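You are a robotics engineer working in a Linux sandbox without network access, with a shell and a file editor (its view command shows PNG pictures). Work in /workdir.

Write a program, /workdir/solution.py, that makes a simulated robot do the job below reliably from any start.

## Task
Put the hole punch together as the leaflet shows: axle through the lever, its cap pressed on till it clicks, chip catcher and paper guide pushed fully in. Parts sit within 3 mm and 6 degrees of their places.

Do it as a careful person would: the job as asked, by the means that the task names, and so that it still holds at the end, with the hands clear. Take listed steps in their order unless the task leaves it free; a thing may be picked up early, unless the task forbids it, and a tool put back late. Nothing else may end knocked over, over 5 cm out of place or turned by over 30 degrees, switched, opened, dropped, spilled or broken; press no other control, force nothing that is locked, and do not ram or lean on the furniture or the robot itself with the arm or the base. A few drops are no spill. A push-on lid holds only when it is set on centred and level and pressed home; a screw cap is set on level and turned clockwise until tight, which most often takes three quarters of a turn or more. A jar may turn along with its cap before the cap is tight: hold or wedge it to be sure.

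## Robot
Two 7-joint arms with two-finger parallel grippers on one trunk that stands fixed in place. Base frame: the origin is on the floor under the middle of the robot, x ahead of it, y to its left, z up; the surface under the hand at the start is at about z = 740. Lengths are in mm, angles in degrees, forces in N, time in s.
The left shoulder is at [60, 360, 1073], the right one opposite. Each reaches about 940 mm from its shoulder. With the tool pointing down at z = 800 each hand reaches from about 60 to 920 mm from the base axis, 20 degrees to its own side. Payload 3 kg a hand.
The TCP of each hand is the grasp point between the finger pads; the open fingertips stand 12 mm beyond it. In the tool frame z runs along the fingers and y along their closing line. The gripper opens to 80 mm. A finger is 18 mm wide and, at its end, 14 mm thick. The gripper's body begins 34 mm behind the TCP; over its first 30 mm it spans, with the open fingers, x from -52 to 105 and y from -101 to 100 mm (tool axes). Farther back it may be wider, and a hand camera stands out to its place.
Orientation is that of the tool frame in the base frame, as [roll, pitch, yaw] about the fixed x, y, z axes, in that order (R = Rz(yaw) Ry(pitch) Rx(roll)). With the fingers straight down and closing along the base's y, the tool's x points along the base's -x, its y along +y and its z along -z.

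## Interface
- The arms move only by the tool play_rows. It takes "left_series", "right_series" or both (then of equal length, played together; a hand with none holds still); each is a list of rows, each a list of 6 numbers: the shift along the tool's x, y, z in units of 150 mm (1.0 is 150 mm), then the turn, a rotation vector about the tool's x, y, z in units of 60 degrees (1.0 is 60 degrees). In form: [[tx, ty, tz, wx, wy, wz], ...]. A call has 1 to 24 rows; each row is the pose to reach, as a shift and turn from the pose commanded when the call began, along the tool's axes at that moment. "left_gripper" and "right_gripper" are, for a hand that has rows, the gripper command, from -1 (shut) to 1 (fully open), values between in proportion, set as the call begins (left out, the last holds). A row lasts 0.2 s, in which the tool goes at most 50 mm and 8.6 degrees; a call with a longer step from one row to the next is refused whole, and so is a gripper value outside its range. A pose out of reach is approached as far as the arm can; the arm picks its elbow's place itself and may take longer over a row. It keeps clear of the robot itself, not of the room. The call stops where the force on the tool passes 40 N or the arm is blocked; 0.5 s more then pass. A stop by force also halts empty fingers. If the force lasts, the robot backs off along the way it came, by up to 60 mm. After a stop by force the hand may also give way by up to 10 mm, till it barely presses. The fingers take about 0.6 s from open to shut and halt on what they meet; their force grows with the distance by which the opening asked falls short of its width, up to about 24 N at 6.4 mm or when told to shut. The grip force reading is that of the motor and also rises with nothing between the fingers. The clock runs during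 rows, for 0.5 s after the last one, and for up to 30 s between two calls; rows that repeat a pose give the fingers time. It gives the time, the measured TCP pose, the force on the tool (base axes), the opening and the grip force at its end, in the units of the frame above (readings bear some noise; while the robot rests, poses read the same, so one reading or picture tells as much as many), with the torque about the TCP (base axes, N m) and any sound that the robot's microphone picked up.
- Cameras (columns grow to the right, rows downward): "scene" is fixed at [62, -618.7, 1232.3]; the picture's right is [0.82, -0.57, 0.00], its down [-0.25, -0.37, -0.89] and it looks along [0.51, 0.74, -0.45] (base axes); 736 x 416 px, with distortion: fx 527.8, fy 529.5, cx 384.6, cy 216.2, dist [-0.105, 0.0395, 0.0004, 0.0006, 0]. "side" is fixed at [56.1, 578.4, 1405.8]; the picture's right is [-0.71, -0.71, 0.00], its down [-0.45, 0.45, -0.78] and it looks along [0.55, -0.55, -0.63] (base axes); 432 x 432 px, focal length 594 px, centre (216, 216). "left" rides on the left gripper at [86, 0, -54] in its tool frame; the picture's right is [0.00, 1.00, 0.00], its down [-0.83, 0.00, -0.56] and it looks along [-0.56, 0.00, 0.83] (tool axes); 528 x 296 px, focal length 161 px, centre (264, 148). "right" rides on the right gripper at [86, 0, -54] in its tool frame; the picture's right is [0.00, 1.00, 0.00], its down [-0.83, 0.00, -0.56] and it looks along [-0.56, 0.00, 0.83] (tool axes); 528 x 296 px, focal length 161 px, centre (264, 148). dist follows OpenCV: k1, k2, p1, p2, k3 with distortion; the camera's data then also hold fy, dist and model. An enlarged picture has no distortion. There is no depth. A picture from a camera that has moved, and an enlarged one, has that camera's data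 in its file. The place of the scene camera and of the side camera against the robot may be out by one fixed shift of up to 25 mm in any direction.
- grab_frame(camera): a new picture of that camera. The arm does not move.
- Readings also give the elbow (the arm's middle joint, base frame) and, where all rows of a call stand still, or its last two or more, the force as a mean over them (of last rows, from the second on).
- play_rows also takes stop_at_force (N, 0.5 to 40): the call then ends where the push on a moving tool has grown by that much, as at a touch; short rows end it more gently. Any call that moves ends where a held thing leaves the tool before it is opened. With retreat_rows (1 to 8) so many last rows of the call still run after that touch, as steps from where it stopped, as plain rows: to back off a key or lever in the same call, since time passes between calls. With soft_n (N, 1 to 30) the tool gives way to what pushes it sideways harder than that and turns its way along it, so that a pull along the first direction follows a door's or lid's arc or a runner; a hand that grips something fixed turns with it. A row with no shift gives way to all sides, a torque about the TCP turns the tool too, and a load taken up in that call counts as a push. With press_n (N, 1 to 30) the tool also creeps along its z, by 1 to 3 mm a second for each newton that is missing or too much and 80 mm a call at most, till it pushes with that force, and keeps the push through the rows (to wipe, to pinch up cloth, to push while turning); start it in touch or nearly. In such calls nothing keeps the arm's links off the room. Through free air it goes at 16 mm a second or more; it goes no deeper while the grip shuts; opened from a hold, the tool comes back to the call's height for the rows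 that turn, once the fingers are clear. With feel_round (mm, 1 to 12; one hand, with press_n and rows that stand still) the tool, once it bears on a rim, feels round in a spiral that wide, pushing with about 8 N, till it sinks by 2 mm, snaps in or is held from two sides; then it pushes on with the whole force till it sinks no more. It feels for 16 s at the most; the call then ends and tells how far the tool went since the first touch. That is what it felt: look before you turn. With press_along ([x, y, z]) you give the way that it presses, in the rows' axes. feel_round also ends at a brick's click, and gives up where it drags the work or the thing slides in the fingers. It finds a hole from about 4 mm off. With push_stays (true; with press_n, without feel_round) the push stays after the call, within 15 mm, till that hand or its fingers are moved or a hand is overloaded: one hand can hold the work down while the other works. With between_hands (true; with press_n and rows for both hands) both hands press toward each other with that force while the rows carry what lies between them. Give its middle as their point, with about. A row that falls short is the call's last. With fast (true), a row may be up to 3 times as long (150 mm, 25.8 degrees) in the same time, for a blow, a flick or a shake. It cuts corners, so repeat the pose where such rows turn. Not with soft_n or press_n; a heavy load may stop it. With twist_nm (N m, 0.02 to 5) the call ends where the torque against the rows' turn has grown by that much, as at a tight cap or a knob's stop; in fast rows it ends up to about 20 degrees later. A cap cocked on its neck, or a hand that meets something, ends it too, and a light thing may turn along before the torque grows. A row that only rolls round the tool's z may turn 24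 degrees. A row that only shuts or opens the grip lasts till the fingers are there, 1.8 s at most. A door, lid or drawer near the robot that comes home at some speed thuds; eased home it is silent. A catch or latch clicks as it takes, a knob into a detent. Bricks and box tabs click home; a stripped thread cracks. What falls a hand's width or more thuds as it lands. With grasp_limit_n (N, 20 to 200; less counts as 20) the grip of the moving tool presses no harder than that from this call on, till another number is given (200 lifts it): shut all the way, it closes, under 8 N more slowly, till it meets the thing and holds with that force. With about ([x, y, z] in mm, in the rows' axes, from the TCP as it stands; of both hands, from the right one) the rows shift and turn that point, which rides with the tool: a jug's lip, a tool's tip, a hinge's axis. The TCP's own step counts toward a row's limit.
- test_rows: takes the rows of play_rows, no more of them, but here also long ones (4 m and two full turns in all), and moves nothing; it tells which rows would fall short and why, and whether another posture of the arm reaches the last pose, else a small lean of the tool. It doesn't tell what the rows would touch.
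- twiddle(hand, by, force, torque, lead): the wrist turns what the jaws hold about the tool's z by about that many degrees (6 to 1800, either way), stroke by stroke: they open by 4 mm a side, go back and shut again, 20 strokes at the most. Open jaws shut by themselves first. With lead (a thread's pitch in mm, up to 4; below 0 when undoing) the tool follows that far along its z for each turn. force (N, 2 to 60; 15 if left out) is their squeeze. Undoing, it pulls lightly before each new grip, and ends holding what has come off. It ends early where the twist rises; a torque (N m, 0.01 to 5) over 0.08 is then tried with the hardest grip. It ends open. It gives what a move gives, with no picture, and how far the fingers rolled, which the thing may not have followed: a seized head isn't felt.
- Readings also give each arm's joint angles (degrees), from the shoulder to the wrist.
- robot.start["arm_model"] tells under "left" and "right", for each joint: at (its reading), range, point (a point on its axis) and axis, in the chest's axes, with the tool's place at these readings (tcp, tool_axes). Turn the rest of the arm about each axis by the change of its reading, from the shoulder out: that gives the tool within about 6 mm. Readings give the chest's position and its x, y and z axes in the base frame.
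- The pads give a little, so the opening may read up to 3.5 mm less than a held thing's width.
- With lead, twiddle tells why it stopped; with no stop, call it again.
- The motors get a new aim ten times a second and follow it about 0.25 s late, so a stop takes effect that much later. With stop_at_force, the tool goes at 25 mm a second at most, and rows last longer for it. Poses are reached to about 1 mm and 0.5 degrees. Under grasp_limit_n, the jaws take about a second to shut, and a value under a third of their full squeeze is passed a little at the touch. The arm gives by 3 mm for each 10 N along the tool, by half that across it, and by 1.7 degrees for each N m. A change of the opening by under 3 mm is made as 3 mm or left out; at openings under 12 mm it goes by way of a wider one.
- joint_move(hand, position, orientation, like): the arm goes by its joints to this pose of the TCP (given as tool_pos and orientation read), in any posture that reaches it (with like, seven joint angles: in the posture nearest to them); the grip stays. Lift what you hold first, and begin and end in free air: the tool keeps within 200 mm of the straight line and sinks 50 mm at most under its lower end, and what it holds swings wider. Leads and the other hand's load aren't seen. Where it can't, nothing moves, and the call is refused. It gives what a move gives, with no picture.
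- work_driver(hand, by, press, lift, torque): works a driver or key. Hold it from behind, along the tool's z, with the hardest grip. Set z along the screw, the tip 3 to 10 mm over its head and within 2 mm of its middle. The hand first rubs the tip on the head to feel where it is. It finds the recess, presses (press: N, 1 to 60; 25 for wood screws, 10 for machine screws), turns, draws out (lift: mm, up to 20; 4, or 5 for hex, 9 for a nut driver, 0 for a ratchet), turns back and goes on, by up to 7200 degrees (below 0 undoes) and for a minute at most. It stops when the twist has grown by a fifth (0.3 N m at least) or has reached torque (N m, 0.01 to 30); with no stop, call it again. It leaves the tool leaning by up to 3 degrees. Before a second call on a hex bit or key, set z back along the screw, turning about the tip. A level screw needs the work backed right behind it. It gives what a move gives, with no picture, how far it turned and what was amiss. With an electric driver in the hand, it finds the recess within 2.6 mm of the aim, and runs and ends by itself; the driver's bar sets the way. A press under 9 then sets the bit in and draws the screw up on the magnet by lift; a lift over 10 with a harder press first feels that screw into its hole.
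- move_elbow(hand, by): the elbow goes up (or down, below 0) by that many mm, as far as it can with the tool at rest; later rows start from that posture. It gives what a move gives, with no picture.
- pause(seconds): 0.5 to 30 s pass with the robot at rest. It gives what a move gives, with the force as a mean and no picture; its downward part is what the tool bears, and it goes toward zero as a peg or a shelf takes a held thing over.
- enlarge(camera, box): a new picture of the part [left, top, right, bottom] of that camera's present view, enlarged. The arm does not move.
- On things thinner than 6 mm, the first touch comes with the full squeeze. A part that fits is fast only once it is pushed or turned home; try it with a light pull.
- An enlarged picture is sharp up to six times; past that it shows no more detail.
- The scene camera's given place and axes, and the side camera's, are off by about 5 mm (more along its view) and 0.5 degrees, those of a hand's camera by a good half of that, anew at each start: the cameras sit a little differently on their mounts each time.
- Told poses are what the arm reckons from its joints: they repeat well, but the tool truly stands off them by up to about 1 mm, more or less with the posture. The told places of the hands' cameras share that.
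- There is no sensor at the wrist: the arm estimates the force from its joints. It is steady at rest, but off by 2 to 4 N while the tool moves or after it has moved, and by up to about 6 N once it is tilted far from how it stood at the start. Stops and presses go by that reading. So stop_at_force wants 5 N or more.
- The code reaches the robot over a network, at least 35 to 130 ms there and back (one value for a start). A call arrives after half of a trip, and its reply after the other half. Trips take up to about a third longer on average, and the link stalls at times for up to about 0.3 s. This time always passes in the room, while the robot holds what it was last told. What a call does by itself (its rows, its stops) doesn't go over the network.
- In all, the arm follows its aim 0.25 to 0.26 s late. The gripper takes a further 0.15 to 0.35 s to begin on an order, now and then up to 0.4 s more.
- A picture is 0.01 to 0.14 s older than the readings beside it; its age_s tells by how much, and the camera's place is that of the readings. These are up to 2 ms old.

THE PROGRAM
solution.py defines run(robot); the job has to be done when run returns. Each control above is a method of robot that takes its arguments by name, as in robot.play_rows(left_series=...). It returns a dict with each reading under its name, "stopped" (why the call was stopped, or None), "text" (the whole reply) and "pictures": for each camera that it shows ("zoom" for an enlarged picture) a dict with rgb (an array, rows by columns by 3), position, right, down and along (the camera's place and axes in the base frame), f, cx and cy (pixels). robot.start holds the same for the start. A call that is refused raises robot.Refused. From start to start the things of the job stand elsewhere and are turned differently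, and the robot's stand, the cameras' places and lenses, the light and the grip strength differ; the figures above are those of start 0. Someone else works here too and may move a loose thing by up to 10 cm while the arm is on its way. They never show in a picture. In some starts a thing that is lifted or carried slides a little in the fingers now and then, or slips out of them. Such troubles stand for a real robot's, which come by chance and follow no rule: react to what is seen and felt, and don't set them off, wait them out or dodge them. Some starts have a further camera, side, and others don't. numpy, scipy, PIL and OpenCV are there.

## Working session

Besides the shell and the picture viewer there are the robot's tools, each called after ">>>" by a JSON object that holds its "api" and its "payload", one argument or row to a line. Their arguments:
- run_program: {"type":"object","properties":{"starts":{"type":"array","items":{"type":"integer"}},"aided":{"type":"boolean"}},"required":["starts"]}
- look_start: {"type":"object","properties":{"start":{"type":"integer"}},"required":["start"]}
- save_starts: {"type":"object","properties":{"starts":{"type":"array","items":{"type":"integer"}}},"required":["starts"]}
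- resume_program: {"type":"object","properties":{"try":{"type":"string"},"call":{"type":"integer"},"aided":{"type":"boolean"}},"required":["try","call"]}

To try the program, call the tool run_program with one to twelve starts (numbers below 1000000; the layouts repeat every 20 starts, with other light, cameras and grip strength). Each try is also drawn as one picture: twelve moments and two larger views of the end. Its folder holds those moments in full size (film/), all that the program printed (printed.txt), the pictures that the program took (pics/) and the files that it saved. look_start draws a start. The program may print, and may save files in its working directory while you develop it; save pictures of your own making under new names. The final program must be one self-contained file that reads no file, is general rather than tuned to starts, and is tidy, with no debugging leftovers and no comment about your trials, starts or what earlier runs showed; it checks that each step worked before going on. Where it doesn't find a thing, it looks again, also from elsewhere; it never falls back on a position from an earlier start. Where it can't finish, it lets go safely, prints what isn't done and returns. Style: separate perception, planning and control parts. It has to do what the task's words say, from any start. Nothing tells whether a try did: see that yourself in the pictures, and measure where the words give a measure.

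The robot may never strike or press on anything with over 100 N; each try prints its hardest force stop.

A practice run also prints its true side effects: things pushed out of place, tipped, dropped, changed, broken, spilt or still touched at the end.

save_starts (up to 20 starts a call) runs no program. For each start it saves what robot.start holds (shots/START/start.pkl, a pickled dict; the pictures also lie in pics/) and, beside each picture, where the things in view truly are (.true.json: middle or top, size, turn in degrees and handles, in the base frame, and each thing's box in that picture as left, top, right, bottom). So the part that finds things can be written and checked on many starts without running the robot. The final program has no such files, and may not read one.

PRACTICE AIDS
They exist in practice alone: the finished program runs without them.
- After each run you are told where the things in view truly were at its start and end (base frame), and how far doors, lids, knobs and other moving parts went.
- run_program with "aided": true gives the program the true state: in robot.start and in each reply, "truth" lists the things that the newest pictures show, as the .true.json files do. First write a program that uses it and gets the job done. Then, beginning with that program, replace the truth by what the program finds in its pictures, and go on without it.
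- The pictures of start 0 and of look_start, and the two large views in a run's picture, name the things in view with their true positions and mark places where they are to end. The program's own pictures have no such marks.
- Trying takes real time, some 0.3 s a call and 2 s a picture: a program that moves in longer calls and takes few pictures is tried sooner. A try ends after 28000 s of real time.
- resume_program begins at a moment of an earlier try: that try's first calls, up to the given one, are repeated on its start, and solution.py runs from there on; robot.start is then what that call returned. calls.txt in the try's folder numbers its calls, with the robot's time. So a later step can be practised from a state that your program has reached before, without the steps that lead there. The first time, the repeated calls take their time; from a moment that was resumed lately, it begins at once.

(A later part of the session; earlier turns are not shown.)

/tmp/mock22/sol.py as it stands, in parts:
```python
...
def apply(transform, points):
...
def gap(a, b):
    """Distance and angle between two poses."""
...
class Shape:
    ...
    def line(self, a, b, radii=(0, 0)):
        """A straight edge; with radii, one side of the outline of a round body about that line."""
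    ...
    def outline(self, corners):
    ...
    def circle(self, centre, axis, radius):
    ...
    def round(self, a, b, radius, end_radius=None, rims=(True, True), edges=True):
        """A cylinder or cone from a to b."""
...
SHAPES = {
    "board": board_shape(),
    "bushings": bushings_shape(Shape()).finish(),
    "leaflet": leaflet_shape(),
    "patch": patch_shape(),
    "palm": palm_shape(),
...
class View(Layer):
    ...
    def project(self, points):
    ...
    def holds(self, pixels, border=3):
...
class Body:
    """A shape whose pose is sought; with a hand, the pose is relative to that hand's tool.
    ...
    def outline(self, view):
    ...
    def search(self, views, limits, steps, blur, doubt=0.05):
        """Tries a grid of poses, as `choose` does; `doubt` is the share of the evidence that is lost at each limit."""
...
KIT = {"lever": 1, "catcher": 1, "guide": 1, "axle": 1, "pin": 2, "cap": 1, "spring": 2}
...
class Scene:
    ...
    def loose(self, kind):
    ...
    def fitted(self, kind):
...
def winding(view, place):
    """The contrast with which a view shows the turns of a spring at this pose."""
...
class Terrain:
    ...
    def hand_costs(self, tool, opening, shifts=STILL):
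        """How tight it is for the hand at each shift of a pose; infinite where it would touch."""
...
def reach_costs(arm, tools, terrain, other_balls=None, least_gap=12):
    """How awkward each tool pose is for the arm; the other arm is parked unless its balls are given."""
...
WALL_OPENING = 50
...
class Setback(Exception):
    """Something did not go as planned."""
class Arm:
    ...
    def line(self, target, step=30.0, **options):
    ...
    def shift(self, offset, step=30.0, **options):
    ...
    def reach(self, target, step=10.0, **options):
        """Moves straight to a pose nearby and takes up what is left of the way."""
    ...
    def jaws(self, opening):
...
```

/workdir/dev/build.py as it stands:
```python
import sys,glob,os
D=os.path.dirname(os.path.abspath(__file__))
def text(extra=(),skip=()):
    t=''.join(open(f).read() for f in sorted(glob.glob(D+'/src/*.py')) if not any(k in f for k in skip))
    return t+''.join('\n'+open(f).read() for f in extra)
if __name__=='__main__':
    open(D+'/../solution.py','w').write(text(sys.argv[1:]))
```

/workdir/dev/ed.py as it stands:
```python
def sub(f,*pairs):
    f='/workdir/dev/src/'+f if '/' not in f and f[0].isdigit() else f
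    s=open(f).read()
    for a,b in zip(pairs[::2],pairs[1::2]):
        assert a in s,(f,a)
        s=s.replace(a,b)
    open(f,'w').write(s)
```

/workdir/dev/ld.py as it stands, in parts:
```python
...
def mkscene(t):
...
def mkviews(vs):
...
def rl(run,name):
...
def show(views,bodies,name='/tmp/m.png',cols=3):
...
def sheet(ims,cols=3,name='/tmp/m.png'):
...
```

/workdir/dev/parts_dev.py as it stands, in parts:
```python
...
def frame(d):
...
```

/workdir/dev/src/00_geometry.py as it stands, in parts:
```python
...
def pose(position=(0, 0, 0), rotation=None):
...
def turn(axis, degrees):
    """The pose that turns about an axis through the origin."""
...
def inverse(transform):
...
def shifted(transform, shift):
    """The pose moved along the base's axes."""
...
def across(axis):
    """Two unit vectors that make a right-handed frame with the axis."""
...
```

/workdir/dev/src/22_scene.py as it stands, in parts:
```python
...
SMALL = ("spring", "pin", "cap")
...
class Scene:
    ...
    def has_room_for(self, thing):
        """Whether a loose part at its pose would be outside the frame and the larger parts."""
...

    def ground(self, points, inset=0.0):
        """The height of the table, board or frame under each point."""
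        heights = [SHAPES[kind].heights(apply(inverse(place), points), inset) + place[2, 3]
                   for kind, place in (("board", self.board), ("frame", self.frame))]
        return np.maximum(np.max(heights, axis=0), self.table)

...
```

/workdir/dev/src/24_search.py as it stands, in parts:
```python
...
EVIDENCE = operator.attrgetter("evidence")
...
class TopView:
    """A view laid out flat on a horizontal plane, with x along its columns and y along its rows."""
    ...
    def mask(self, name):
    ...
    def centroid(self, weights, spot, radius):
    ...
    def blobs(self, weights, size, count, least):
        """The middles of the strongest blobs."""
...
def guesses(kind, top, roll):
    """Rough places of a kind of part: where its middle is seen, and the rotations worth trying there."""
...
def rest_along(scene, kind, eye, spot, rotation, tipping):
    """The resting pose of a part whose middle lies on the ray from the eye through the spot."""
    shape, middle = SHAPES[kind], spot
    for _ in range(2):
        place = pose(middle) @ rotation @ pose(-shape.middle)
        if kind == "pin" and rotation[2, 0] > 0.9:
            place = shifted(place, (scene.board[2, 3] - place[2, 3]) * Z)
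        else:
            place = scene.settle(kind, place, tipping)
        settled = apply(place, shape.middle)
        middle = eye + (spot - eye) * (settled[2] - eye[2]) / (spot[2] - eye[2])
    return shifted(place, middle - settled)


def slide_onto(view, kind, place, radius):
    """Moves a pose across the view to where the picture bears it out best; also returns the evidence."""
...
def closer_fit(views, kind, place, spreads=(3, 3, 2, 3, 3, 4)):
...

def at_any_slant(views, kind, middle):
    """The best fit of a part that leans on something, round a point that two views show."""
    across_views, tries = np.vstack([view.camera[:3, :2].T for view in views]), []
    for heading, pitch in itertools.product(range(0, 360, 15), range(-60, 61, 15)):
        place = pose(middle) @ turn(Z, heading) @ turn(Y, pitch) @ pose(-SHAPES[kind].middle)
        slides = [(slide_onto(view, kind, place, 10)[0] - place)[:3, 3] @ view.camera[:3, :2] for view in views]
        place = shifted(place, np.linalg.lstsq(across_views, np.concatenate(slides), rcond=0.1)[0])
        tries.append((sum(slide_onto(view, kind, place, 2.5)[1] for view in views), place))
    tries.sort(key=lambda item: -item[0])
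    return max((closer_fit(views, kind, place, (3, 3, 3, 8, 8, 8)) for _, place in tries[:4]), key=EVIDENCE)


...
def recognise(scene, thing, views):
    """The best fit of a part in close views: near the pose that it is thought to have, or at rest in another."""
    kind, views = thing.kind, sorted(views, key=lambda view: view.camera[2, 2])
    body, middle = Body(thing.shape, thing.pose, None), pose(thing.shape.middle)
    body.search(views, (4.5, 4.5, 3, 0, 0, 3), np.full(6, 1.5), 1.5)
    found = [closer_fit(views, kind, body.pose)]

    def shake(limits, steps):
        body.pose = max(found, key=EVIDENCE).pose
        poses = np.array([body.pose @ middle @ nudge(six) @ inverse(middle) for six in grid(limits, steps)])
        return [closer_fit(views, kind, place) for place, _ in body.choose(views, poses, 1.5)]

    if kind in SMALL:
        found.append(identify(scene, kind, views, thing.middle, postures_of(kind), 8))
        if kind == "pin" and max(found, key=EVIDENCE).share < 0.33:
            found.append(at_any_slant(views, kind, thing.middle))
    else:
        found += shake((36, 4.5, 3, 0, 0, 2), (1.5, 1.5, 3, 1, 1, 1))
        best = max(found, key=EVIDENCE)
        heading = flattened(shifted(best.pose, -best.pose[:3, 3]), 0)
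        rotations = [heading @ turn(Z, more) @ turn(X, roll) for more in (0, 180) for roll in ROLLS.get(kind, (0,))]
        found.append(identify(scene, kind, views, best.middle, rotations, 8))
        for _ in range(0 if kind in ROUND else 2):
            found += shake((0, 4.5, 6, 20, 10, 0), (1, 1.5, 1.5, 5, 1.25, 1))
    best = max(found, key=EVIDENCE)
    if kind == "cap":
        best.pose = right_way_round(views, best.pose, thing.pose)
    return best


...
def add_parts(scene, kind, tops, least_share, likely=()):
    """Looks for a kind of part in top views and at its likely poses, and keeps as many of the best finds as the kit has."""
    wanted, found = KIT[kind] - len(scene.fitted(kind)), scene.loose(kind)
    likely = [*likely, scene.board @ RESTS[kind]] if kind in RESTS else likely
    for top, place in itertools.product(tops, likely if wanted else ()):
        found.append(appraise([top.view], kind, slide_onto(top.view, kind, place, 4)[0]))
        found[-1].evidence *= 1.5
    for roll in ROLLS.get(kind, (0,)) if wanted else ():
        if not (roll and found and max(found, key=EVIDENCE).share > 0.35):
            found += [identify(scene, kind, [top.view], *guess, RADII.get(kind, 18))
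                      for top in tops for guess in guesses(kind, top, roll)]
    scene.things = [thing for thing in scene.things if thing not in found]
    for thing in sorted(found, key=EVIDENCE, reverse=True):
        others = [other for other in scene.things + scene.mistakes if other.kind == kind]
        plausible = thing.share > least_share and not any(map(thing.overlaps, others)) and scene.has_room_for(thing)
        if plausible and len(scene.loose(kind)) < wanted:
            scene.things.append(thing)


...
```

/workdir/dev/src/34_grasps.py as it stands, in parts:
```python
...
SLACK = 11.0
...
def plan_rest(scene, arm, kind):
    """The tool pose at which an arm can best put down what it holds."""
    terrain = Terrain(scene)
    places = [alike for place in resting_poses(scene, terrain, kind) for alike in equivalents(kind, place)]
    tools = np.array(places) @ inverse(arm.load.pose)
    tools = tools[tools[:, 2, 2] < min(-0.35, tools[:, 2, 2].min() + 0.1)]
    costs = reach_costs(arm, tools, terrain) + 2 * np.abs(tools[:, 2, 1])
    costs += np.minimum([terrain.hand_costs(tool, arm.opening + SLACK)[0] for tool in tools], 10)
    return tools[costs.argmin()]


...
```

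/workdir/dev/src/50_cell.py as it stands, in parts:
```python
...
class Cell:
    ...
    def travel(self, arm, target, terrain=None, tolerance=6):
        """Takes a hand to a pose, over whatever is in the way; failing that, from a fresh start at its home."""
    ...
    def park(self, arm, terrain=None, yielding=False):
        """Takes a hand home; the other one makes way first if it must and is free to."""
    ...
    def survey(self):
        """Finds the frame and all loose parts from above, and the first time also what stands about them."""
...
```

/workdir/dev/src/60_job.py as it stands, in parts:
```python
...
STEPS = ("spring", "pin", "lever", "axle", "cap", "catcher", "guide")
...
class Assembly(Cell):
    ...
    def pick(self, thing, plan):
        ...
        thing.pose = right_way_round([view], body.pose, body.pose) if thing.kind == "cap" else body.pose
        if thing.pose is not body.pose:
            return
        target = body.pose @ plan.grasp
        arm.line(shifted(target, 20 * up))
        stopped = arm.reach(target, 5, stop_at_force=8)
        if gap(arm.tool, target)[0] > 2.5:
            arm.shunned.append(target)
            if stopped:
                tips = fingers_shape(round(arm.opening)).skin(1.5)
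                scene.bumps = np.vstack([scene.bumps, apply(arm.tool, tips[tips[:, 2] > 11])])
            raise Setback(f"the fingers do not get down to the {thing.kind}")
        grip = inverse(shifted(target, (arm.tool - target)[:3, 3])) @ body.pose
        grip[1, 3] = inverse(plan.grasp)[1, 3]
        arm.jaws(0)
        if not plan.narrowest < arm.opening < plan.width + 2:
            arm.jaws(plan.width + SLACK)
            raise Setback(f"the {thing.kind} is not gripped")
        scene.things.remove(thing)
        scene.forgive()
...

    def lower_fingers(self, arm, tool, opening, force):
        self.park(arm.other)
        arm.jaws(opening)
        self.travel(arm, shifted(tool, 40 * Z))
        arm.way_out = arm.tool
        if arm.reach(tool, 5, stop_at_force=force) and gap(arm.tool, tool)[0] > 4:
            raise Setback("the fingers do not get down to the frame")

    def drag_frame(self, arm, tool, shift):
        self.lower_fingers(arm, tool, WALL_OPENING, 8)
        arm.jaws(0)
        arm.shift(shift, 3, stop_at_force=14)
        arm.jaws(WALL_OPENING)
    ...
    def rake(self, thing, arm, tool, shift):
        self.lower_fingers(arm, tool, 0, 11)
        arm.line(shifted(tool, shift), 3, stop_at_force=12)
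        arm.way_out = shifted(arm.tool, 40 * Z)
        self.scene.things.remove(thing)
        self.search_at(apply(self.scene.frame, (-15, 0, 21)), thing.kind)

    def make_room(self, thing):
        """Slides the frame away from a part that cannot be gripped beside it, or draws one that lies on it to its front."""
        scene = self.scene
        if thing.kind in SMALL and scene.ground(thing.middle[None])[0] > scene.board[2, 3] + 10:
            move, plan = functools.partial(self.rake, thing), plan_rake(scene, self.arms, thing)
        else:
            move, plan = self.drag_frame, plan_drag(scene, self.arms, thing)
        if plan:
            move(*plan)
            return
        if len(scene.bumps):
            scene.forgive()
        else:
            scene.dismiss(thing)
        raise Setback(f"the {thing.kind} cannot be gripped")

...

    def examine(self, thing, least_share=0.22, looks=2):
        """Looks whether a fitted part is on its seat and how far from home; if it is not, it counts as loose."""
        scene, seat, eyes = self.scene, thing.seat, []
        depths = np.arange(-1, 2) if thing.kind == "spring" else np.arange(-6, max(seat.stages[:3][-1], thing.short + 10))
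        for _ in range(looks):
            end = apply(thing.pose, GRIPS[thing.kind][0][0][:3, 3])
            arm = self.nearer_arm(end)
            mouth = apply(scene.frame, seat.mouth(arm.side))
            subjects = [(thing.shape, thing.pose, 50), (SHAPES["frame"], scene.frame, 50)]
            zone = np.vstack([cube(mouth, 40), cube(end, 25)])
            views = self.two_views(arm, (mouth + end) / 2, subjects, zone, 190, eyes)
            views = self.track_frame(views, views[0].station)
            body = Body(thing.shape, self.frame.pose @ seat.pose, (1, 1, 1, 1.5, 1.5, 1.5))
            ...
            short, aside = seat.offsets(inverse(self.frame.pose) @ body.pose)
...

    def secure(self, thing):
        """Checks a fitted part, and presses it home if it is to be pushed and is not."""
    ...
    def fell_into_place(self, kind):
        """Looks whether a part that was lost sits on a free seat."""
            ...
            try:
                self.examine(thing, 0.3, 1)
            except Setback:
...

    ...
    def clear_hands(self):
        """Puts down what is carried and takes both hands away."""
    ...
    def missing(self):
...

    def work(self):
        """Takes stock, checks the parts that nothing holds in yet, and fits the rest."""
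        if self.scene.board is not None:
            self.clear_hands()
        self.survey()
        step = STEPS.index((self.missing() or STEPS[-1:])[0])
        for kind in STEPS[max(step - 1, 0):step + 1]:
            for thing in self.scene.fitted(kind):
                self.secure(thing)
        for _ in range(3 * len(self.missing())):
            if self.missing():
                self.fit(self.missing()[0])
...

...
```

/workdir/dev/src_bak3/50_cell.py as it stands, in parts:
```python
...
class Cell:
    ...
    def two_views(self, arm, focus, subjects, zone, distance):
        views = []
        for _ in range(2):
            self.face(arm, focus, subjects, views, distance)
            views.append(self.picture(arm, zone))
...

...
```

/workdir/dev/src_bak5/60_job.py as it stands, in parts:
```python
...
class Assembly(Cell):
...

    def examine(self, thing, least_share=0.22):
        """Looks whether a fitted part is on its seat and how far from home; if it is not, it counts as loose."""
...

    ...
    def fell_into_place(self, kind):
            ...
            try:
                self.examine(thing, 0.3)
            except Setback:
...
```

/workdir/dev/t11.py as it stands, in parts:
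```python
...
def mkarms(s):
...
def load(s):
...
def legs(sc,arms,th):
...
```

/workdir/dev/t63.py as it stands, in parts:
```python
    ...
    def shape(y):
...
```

```bash
cd /workdir/dev; export OMP_NUM_THREADS=1 OPENBLAS_NUM_THREADS=1; cat > t75.py <<'E'
from ld import *
ims=[]
for r,n in (('038_start200','v314_survey'),('038_start201','v344_survey')):
    d=rl(r,n);sc=mkscene(d['scene'])
    for v in mkviews(d['views']):
        c=v.project(apply(sc.frame,(-30,0,30))).astype(int);im=np.clip(v.rgb[:,:,::-1]*min(2,120/v.rgb.mean()),0,255).astype(np.uint8)
        im=cv2.copyMakeBorder(im,300,300,300,300,0)[c[1]+300-200:c[1]+500,c[0]+100:c[0]+500];ims.append(im[::-1,::-1])
sheet(ims,4)
E
python3 t75.py
```

```text
(no output)
```

View /tmp/m.png

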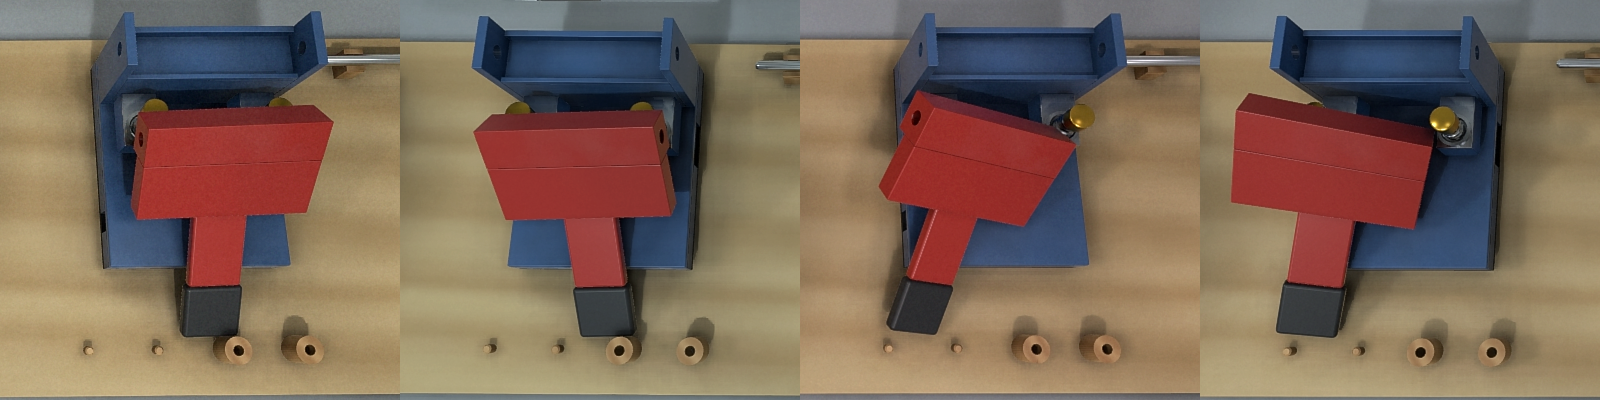

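```bash
cd /workdir/dev; export OMP_NUM_THREADS=1 OPENBLAS_NUM_THREADS=1; python3 - <<'E'
from ed import sub
sub('24_search.py','''def at_any_slant(views, kind, middle):
    """The best fit of a part that leans on something, round a point that two views show."""
    across_views, tries = np.vstack([view.camera[:3, :2].T for view in views]), []
    for heading, pitch in itertools.product(range(0, 360, 15), range(-60, 61, 15)):
        place = pose(middle) @ turn(Z, heading) @ turn(Y, pitch) @ pose(-SHAPES[kind].middle)
        slides = [(slide_onto(view, kind, place, 10)[0] - place)[:3, 3] @ view.camera[:3, :2] for view in views]
        place = shifted(place, np.linalg.lstsq(across_views, np.concatenate(slides), rcond=0.1)[0])
        tries.append((sum(slide_onto(view, kind, place, 2.5)[1] for view in views), place))
    tries.sort(key=lambda item: -item[0])
    return max((closer_fit(views, kind, place, (3, 3, 3, 8, 8, 8)) for _, place in tries[:4]), key=EVIDENCE)
''','''def at_any_slant(views, kind, spot, own_point):
    """The best fit of a part that leans on something, with a point of its own near a spot that two views show."""
    across_views, tries, found = np.vstack([view.camera[:3, :2].T for view in views]), [], []
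    for heading, pitch in itertools.product(range(0, 360, 15), range(-60, 61, 15)):
        place = pose(spot) @ turn(Z, heading) @ turn(Y, pitch) @ pose(-own_point)
        slides = [(slide_onto(view, kind, place, 10)[0] - place)[:3, 3] @ view.camera[:3, :2] for view in views]
        place = shifted(place, np.linalg.lstsq(across_views, np.concatenate(slides), rcond=0.1)[0])
        tries.append((sum(slide_onto(view, kind, place, 2.5)[1] for view in views), place))
    for _, place in sorted(tries, key=lambda item: -item[0])[:4]:
        body = Body(SHAPES[kind], place, None)
        for size in () if kind in SMALL else (4, 4, 2):
            body.search(views, size * np.array([1, 1, 1, 3, 2, 2]), size * np.array([1, 1, 1, 1, 1, 1]), size)
        found.append(closer_fit(views, kind, body.pose, (3, 3, 3, 8, 8, 8)))
    return max(found, key=EVIDENCE)


def lever_on_frame(scene, views):
    """The fit of a lever that lies or leans on the frame, in a list that is empty if too little red is seen there."""
    middle, across_rays, offsets = scene.frame[:3, 3] + 45 * Z, [], []
    for view in views:
        top = TopView(view, middle[:2] - 150, middle[:2] + (100, 150), middle[2], 2.0)
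        red = top.mask("red")
        if red.sum() * top.cell ** 2 < 2500:
            return []
        spot = top.centroid(red, top.blobs(red, 60, 1, 0)[0], 90)
        across_rays += across(spot - view.camera[:3, 3])
        offsets += [axis @ spot for axis in across_rays[-2:]]
    return [at_any_slant(views, "lever", np.linalg.lstsq(across_rays, offsets, rcond=None)[0], np.array([33, 0, 6]))]
''','found.append(at_any_slant(views, kind, thing.middle))','found.append(at_any_slant(views, kind, thing.middle, thing.shape.middle))',
'''                      for top in tops for guess in guesses(kind, top, roll)]
''','''                      for top in tops for guess in guesses(kind, top, roll)]
    if kind == "lever" and wanted and len(tops) > 1 and not any(thing.share > 0.4 for thing in found):
        found += lever_on_frame(scene, [top.view for top in tops])
''','''            place = shifted(place, (scene.board[2, 3] - place[2, 3]) * Z)
''','''            place = shifted(place, (scene.board[2, 3] + 21 * scene.is_on_frame(middle) - place[2, 3]) * Z)
''')
sub('22_scene.py','''    def ground(self''','''    def is_on_frame(self, point, margin=0):
        return bool(np.all(np.abs(apply(inverse(self.frame), point)[:2]) < np.array([75, 61]) + margin))

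    def ground(self''')
E
grep -n "def across" -A6 src/00_geometry.py; python3 build.py >/dev/null; cat > t76.py <<'E'
from ld import *
import time
ims=[]
for r,n in (('038_start200','v314_survey'),('038_start201','v344_survey')):
    d=rl(r,n);sc=mkscene(d['scene']);vs=mkviews(d['views']);t=time.time()
    f=lever_on_frame(sc,vs)[0];print(f.middle,f.share,f.evidence,f.pose[:3,:3].round(2).tolist(),sc.has_room_for(f),time.time()-t)
    for v in vs:
        c=v.project(apply(sc.frame,(-30,0,30))).astype(int);im=np.clip(v.rgb[:,:,::-1]*min(2,120/v.rgb.mean()),0,255).astype(np.uint8).copy()
        for p in Body(f.shape,f.pose,None).outline(v).pixels: cv2.circle(im,(int(p[0]*8),int(p[1]*8)),8,(0,255,0),-1,cv2.LINE_AA,3)
        im=cv2.copyMakeBorder(im,300,300,300,300,0)[c[1]+300-200:c[1]+500,c[0]+100:c[0]+500];ims.append(im[::-1,::-1])
sheet(ims,4)
E
python3 t76.py
```

```text
79:def across(axis):
80-    """Two unit vectors that make a right-handed frame with the axis."""
81-    first = unit(np.cross(Z if abs(unit(axis)[2]) < 0.9 else Y, axis))
82-    return first, np.cross(unit(axis), first)
83-
84-
85-def along(position, axis):
[578.37  31.47 791.4 ] 0.5435302885137433 2941.6378150280298 [[-0.72, 0.03, -0.69], [-0.04, -1.0, -0.0], [-0.69, 0.02, 0.72]] True 15.865133047103882
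[629.22  75.28 792.23] 0.5629411249166092 3031.599852173018 [[-0.72, -0.1, -0.69], [0.33, -0.92, -0.2], [-0.62, -0.37, 0.7]] True 15.936617612838745
```

```bash
cd /workdir/dev; export OMP_NUM_THREADS=1 OPENBLAS_NUM_THREADS=1; python3 - <<'E'
from ed import sub
sub('60_job.py','''    def lower_fingers(self, arm, tool, opening, force):
        self.park(arm.other)
        arm.jaws(opening)
        self.travel(arm, shifted(tool, 40 * Z))
        arm.way_out = arm.tool
        if arm.reach(tool, 5, stop_at_force=force) and gap(arm.tool, tool)[0] > 4:
            raise Setback("the fingers do not get down to the frame")

    def drag_frame(self, arm, tool, shift):
        self.lower_fingers(arm, tool, WALL_OPENING, 8)
        arm.jaws(0)
''','''    def hover(self, arm, tool, opening):
        self.park(arm.other)
        arm.jaws(opening)
        self.travel(arm, shifted(tool, 40 * Z))
        arm.way_out = arm.tool

    def drag_frame(self, arm, tool, shift):
        self.hover(arm, tool, WALL_OPENING)
        if arm.reach(tool, 5, stop_at_force=8):
            raise Setback("the fingers do not get down to the frame")
        arm.jaws(0)
''','''        self.lower_fingers(arm, tool, 0, 11)
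        arm.line(shifted(tool, shift), 3, stop_at_force=12)
''','''        self.hover(arm, tool, 0)
        arm.reach(shifted(tool, 9 * Z), 8, stop_at_force=8)
        if arm.line(shifted(tool, Z), 1, stop_at_force=6):
            arm.shift(-2 * Z, 1)
        arm.shift(shift, 3, stop_at_force=12)
''','''        if thing.kind in SMALL and scene.ground(thing.middle[None])[0] > scene.board[2, 3] + 10:''','''        if thing.kind in SMALL and scene.is_on_frame(thing.middle):''',
'''        """Takes stock, checks the parts that nothing holds in yet, and fits the rest."""
        if self.scene.board is not None:
            self.clear_hands()
        self.survey()
        step = STEPS.index((self.missing() or STEPS[-1:])[0])
        for kind in STEPS[max(step - 1, 0):step + 1]:
            for thing in self.scene.fitted(kind):
                self.secure(thing)
        for _ in range(3 * len(self.missing())):
''','''        """Takes stock and fits what is missing."""
        resumed = self.scene.board is not None
        if resumed:
            self.clear_hands()
        self.survey()
        if resumed:
            self.review()
        for _ in range(4 * len(self.missing())):
''','''    def work(self):
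''','''    def review(self):
        """Checks the parts that nothing holds in yet, unless the lever hides them, and the seats into which one may fall."""
        if any(self.scene.is_on_frame(thing.middle, 30) for thing in self.scene.loose("lever")):
            return
        step = STEPS.index((self.missing() or STEPS[-1:])[0])
        for kind in STEPS[max(step - 1, 0):step + 1]:
            for thing in self.scene.fitted(kind):
                self.secure(thing)
        if KIT[STEPS[step]] > 1:
            self.fell_into_place(STEPS[step])

    def work(self):
''')
sub('34_grasps.py','''    """The tool pose at which an arm can best put down what it holds."""''','''    """The tool pose at which an arm can best put down what it holds, raised as far as the hand needs."""''',
'''    costs = reach_costs(arm, tools, terrain) + 2 * np.abs(tools[:, 2, 1])
    costs += np.minimum([terrain.hand_costs(tool, arm.opening + SLACK)[0] for tool in tools], 10)
    return tools[costs.argmin()]
''','''    lifts = np.outer((0, 2, 4, 7, 10, 15, 25, 45, 80), Z)
    costs = np.array([terrain.hand_costs(tool, arm.opening + SLACK, lifts) for tool in tools]) + 0.4 * lifts[:, 2]
    costs += (np.minimum(reach_costs(arm, tools, terrain), 100) + 2 * np.abs(tools[:, 2, 1]))[:, None]
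    tool, lift = np.unravel_index(costs.argmin(), costs.shape)
    return shifted(tools[tool], lifts[lift])
''')
sub('50_cell.py','''        if stopped:
            raise Setback(f"a move was stopped: {stopped}")
''','''        if stopped:
            arm.shunned += [poses[-1]] * ("force" in stopped)
            raise Setback(f"a move was stopped: {stopped}")
''')
E
python3 build.py >/dev/null; cat > t77.py <<'E'
from t11 import *
for r,n,s in (('038_start200','v314_survey',0),('038_start201','v344_survey',1)):
    d=rl(r,n);sc=mkscene(d['scene']);vs=mkviews(d['views'])
    f=lever_on_frame(sc,vs)[0];sc.things.append(f);print(sc.is_on_frame(f.middle,30));legs(sc,mkarms(s),f)
E
python3 t77.py; grep -h "stopped in row\|stopped:" ../runs/03*/printed.txt | sed 's/[0-9]\+/N/g' | sort | uniq -c | sort -rn | head -8 | cut -c1-250; python3 - <<'E'
import re,glob
# lever at its start place: how near the frame?
import numpy as np
for f in sorted(glob.glob('/workdir/runs/03[25]*/trace.txt')):
    l=[x for x in open(f) if ' survey ' in x][0]
    F=np.array(re.search(r'survey \[(.*?)\]',l)[1].split()[:2],float);m=re.search(r'lever\[(.*?)\]',l)
    print((np.array(m[1].split()[:2],float)-F).round(),end=' ')
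E
```

```text
True
lever   right 0.8 [-53.  -5.  43.] ax-0.7 | lean14@  -4 yaw   2 camlow | lean30@-180 yaw   0 camhigh | g [66.22  0.   11.6 ] short 0 4s
True
lever   left  1.7 [-51.  40.  44.] ax-0.6 | lean24@  55 yaw  -9 camlow | lean30@-180 yaw   0 camhigh | g [63.    0.   15.91] short 0 0s
      9 Setback: a move was stopped: stopped in row N (left hand): the held thing left the tool; the commanded pose is now the measured one.
      3 Setback: a move was stopped: stopped in row N (right hand): the held thing left the tool; the commanded pose is now the measured one.
      2 Setback: a move was stopped: stopped in row N (right hand): the force on the tool passed its limit at N N (the readings are from after the stop); the commanded pose is now the measured one.
[ 28. 201.] [ 30. 201.] [ 27. 201.] Traceback (most recent call last):
  File "<stdin>", line 5, in <module>
IndexError: list index out of range
```

```bash
cd /workdir/dev; python3 - <<'E'
import re,glob,collections
D=collections.defaultdict(list)
for f in sorted(glob.glob('/workdir/runs/02[4-9]*/trace.txt')+glob.glob('/workdir/runs/03*/trace.txt')):
    prev=''
    for l in open(f):
        m=re.search(r'examine (\w+) short ([-\d.]+) share ([\d.]+)',l)
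        if m: D[m[1],'not on its seat' in prev].append(float(m[3]))
        prev=l
for k in sorted(D): v=sorted(D[k]);print(k,len(v),v[-14:] if k[1] else v[:16])
E
W=200 ./tf 038_start211 | sed -n '/DROP/,$p' | grep -v "search_at\|measure\|MISS\|straighten" | head -30
```

```text
('axle', False) 50 [0.29, 0.29, 0.3, 0.32, 0.32, 0.33, 0.33, 0.34, 0.34, 0.34, 0.34, 0.34, 0.34, 0.34, 0.34, 0.34]
('axle', True) 5 [0.01, 0.03, 0.03, 0.04, 0.06]
('cap', False) 49 [0.32, 0.39, 0.39, 0.39, 0.39, 0.4, 0.4, 0.4, 0.41, 0.42, 0.43, 0.43, 0.43, 0.43, 0.43, 0.44]
('cap', True) 5 [0.05, 0.05, 0.05, 0.06, 0.06]
('catcher', False) 84 [0.29, 0.3, 0.31, 0.31, 0.31, 0.32, 0.33, 0.33, 0.33, 0.34, 0.34, 0.35, 0.35, 0.35, 0.35, 0.35]
('catcher', True) 4 [0.0, 0.0, 0.0, 0.0]
('guide', False) 32 [0.38, 0.39, 0.4, 0.41, 0.42, 0.42, 0.44, 0.44, 0.45, 0.45, 0.45, 0.45, 0.46, 0.47, 0.48, 0.48]
('guide', True) 4 [0.0, 0.0, 0.0, 0.0]
('lever', False) 47 [0.44, 0.44, 0.45, 0.46, 0.46, 0.46, 0.46, 0.46, 0.47, 0.47, 0.47, 0.47, 0.47, 0.47, 0.47, 0.47]
('pin', False) 118 [0.4, 0.44, 0.44, 0.45, 0.45, 0.45, 0.45, 0.46, 0.46, 0.46, 0.47, 0.47, 0.47, 0.47, 0.47, 0.47]
('pin', True) 18 [0.07, 0.09, 0.09, 0.09, 0.11, 0.13, 0.14, 0.15, 0.15, 0.16, 0.16, 0.16, 0.16, 0.17]
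('spring', False) 208 [0.26, 0.27, 0.27, 0.27, 0.27, 0.28, 0.28, 0.28, 0.29, 0.29, 0.29, 0.3, 0.3, 0.3, 0.31, 0.31]
('spring', True) 18 [0.1, 0.1, 0.1, 0.11, 0.12, 0.13, 0.14, 0.14, 0.19, 0.2, 0.21, 0.22, 0.22, 0.23]
[57|308] DROP ('spring', 1, 8) [10.98 -37.58 119.8]
[60|313] shut left 0.0 30.0
[60|313] SETBACK practice drop
[80|381] survey [631.45 -14.97 747.92 0. 0. -0.] lever[681 189 760] 0.53 catcher[640 -258 761] 0.46 guide[512 182 762] 0.58 axle[706 -192 766] 0.40 pin[460 120 746] 0.51 pin[571 -115 755] 0.39 cap[580
[87|433] inspect spring True [509.86 -23.14 759.12] axis [0. 0. 1.] share 0.36
[87|445] plan spring right 0.9 [510 -23 767] lean11@-126 yaw54 -> [646 25 811] lean11@-0 yaw180 g[18. 0. 0.] short 0
[96|470] shut right 13.0 39.7
[131|590] examine spring short 0.0 share 0.47 [0. 0. 0. 0. 0. 0.]
[139|623] inspect spring True [655.73 -124.97 754.77] axis [1. -0. -0.] share 0.39
[139|627] plan spring left 3.8 [646 -125 764] lean22@-0 yaw-0 -> [636 -58 813] lean68@18 yaw-162 g[20. 0. 9.] short 0
[143|647] SETBACK the spring is no longer there
[162|733] survey [631.51 -14.99 747.92 0. 0. 0.09] lever[681 189 760] 0.53 catcher[641 -258 761] 0.46 guide[512 182 762] 0.54 axle[707 -192 767] 0.45 pin[460 120 746] 0.50 pin[572 -115 756] 0.39 cap[5
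[168|786] examine spring short 0.0 share 0.45 [0. 0. 0. 0. 0. 0.]
[173|807] inspect spring False [646.86 367.91 749.92] axis [0. 0. 1.] share 0.08
[191|872] survey [631.25 -15.3 747.92 0. 0. 0.09] lever[681 188 760] 0.55 catcher[641 -258 761] 0.44 guide[511 181 762] 0.56 axle[707 -192 767] 0.44 pin[459 120 745] 0.50 pin[572 -115 756] 0.42 cap[58
[197|920] inspect spring False [801.91 -479.58 746.77] axis [1. 0. -0.] share 0.04
[203|941] SETBACK the spring is not on its seat
[203|941] examine spring short 0.0 share 0.22 [-1.03 -0.15 -0.12 -0. 0.04 -0.02]
[214|982] inspect spring True [675.77 -176.62 754.8] axis [-0.86 0.52 -0.] share 0.47
[214|1087] plan spring right 4.1 [672 -183 765] lean0@-31 yaw59 -> [408 -88 758] lean18@-135 yaw45 g[10. 10. 7.] STAGING
[219|1115] call right {'stop_at_force': 8} stopped: stopped in row 3 ( [] [674.3 -182.6 782.2] F [0.9 -0.3 0.6] Fo [-2.1 -1.2 0.6] w 31.7
[219|1115] SETBACK the fingers do not get down to the spring
[238|1229] survey [631.56 -15.04 747.92 0. 0. 0.05] lever[681 188 760] 0.53 catcher[641 -258 761] 0.46 guide[512 182 762] 0.59 axle[707 -192 767] 0.44 pin[460 120 746] 0.50 pin[572 -115 756] 0.41 cap[
[244|1270] examine spring short 0.0 share 0.46 [0. 0. 0. 0. 0. 0.]
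[251|1297] inspect spring True [676.92 -177.56 754.79] axis [0.86 -0.5 -0.] share 0.51
[251|1320] plan spring None
[251|1321] SETBACK the spring cannot be gripped
[271|1396] survey [631.55 -15.08 747.92 0. 0. 0.05] lever[681 189 760] 0.53 catcher[641 -258 761] 0.45 guide[512 182 762] 0.54 axle[707 -192 767] 0.43 pin[460 120 746] 0.49 pin[573 -115 756] 0.37 cap[
[277|1435] examine spring short 0.0 share 0.45 [0. 0. 0. 0. 0. 0.]
[285|1461] inspect spring True [677.43 -177.82 754.77] axis [-0.86 0.52 -0.] share 0.50
```

```bash
cd /workdir/dev; export OMP_NUM_THREADS=1 OPENBLAS_NUM_THREADS=1; cat > t78.py <<'E'
from ld import *
import re
R=[]
for f in sorted(glob.glob('/workdir/runs/02[4-9]*/trace.txt')+glob.glob('/workdir/runs/03*/trace.txt')):
    prev=''
    for l in open(f):
        m=re.search(r'\[(\d+)\|.*examine (spring) short ([-\d.]+) share ([\d.]+)',l)
        if m:
            try: d=pickle.load(open(f[:-10]+'/v%03d_examine.pkl'%int(m[1]),'rb'))
            except Exception: continue
            vs=mkviews(d['views']);w=[winding(v,d['frame']@d['seat']) for v in vs]
            R.append(('not on its seat' in prev,float(m[4]),max(w),np.mean(w),f.split('/')[3][-3:],m[1]))
        prev=l
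for r in sorted(R,key=lambda r:r[1]+max(r[2]-.08,0)):
    if r[0] or r[1]+max(r[2]-.08,0)<0.36: print('EMPTY' if r[0] else 'real ','%.2f %.2f %.2f'%r[1:4],*r[4:])
E
python3 t78.py
```

```text
EMPTY 0.04 0.04 0.02 200 649
EMPTY 0.05 0.04 0.02 200 868
EMPTY 0.06 0.03 0.02 200 438
EMPTY 0.09 0.04 0.02 210 376
EMPTY 0.10 0.02 0.01 166 238
EMPTY 0.10 0.04 0.02 210 153
EMPTY 0.10 0.03 0.02 210 539
EMPTY 0.11 0.02 0.01 202 162
EMPTY 0.12 0.01 0.01 208 165
EMPTY 0.13 0.03 0.01 166 160
EMPTY 0.14 0.02 0.01 138 119
EMPTY 0.14 0.03 0.02 138 460
EMPTY 0.19 0.03 0.02 138 230
EMPTY 0.20 0.02 0.01 158 125
EMPTY 0.21 0.04 0.02 205 187
EMPTY 0.22 0.01 0.01 211 203
EMPTY 0.23 0.01 0.01 198 116
real  0.26 0.06 0.03 209 323
real  0.27 0.05 0.02 204 260
real  0.27 0.06 0.03 209 238
real  0.28 0.05 0.03 204 309
real  0.28 0.04 0.02 204 490
real  0.30 0.06 0.03 204 86
real  0.30 0.05 0.02 204 181
real  0.31 0.06 0.03 204 360
real  0.32 0.03 0.02 149 86
real  0.34 0.10 0.05 154 86
EMPTY 0.22 0.29 0.16 200 370
```

```bash
cd /workdir/dev; export OMP_NUM_THREADS=1 OPENBLAS_NUM_THREADS=1; cat > t79.py <<'E'
from ld import *
ims=[]
for r,n in (('038_start209','v323_ex'),('037_start204','v260_ex'),('038_start211','v203_ex'),('035_start198','v116_ex')):
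    d=rl(r,n);vs=mkviews(d['views']);b=Body(SHAPES['spring'],d['frame']@d['seat'],None)
    ims+=[cv2.resize(i,(396,222)) for i in show(vs,[b])]
sheet(ims,4)
E
python3 t79.py
```

```text
(no output)
```

View /tmp/m.png

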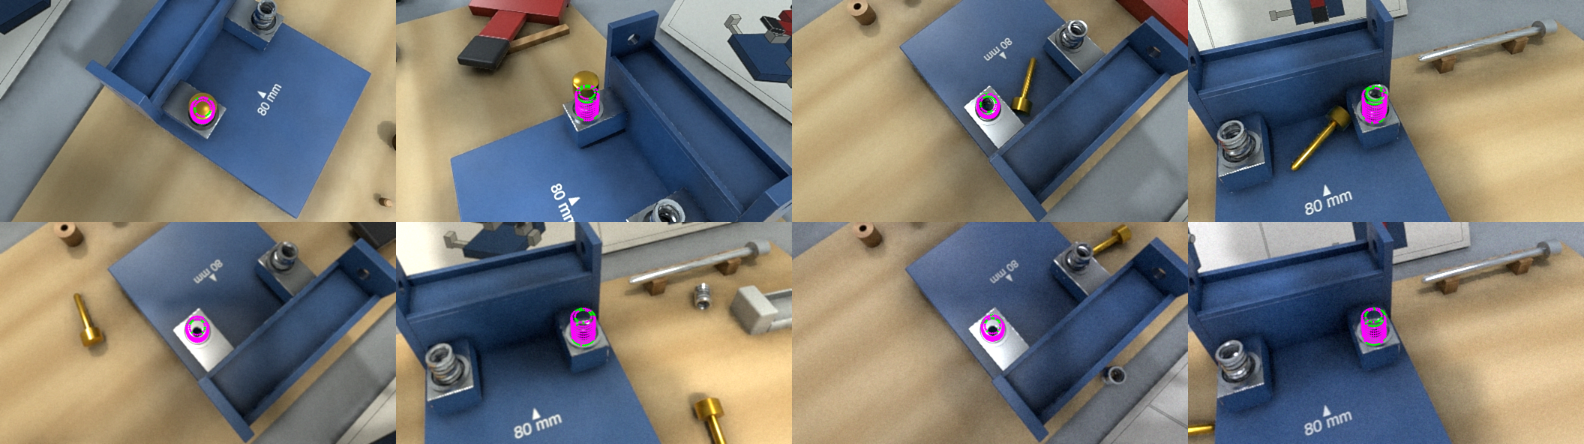

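```bash
cd /workdir/dev; export OMP_NUM_THREADS=1 OPENBLAS_NUM_THREADS=1; python3 - <<'E'
from ed import sub
sub('60_job.py','def examine(self, thing, least_share=0.22, looks=2):','def examine(self, thing, least_share=0.22):',
'        for _ in range(looks):\n','        for _ in range(2):\n','self.examine(thing, 0.3, 1)','self.examine(thing, 0.3)')
sub('50_cell.py','''        if stopped:
            arm.shunned += [poses[-1]] * ("force" in stopped)
            raise''','''        if stopped:
            if "force" in stopped:
                arm.shunned.append(poses[-1])
            raise''')
E
python3 build.py dbg.py; (timeout 500 python3 mock.py 22 60 150 2>&1 | grep -i "setback\|Traceback\|Error\|fed\|Not done" | cut -c1-200 & timeout 500 python3 mock.py 34 2>&1 | tail -3 | cut -c1-200; wait); python3 build.py dbg.py drop.py
```

```text
Setback: a move was stopped: mock.
[87|16] SETBACK a move was stopped: mock
[248|38]   fed True [ 57.  -44.6  79.1]
[289|43]   fed True [57.  68.  78.6]
[353|52]   fed True [ 15.  -44.2   4.4]
[419|60]   fed True [-43.4  44.6   4.4]
[461|71]   touch right [586  59 766] lean40@90 yaw-90 [0. 0. 0.] q[  2  53  37 107  39  12  75] d[ 14 -22  13] gap 186
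[463|71]   fed True [-43.4  44.6   4.4]
```

```bash
cd /workdir; ls; wc -l solution.py dev/src/*.py
```

```text
dev
dump.py
pics
runs
shots
solution.py
start0
  2945 solution.py
   107 dev/src/00_geometry.py
   150 dev/src/10_shapes.py
   170 dev/src/12_parts.py
   390 dev/src/20_edges.py
    58 dev/src/21_camera.py
   127 dev/src/22_scene.py
   386 dev/src/24_search.py
    85 dev/src/30_kinematics.py
    90 dev/src/32_clearance.py
   278 dev/src/34_grasps.py
   144 dev/src/36_routes.py
   167 dev/src/40_arm.py
   188 dev/src/50_cell.py
   436 dev/src/60_job.py
  5721 total
```

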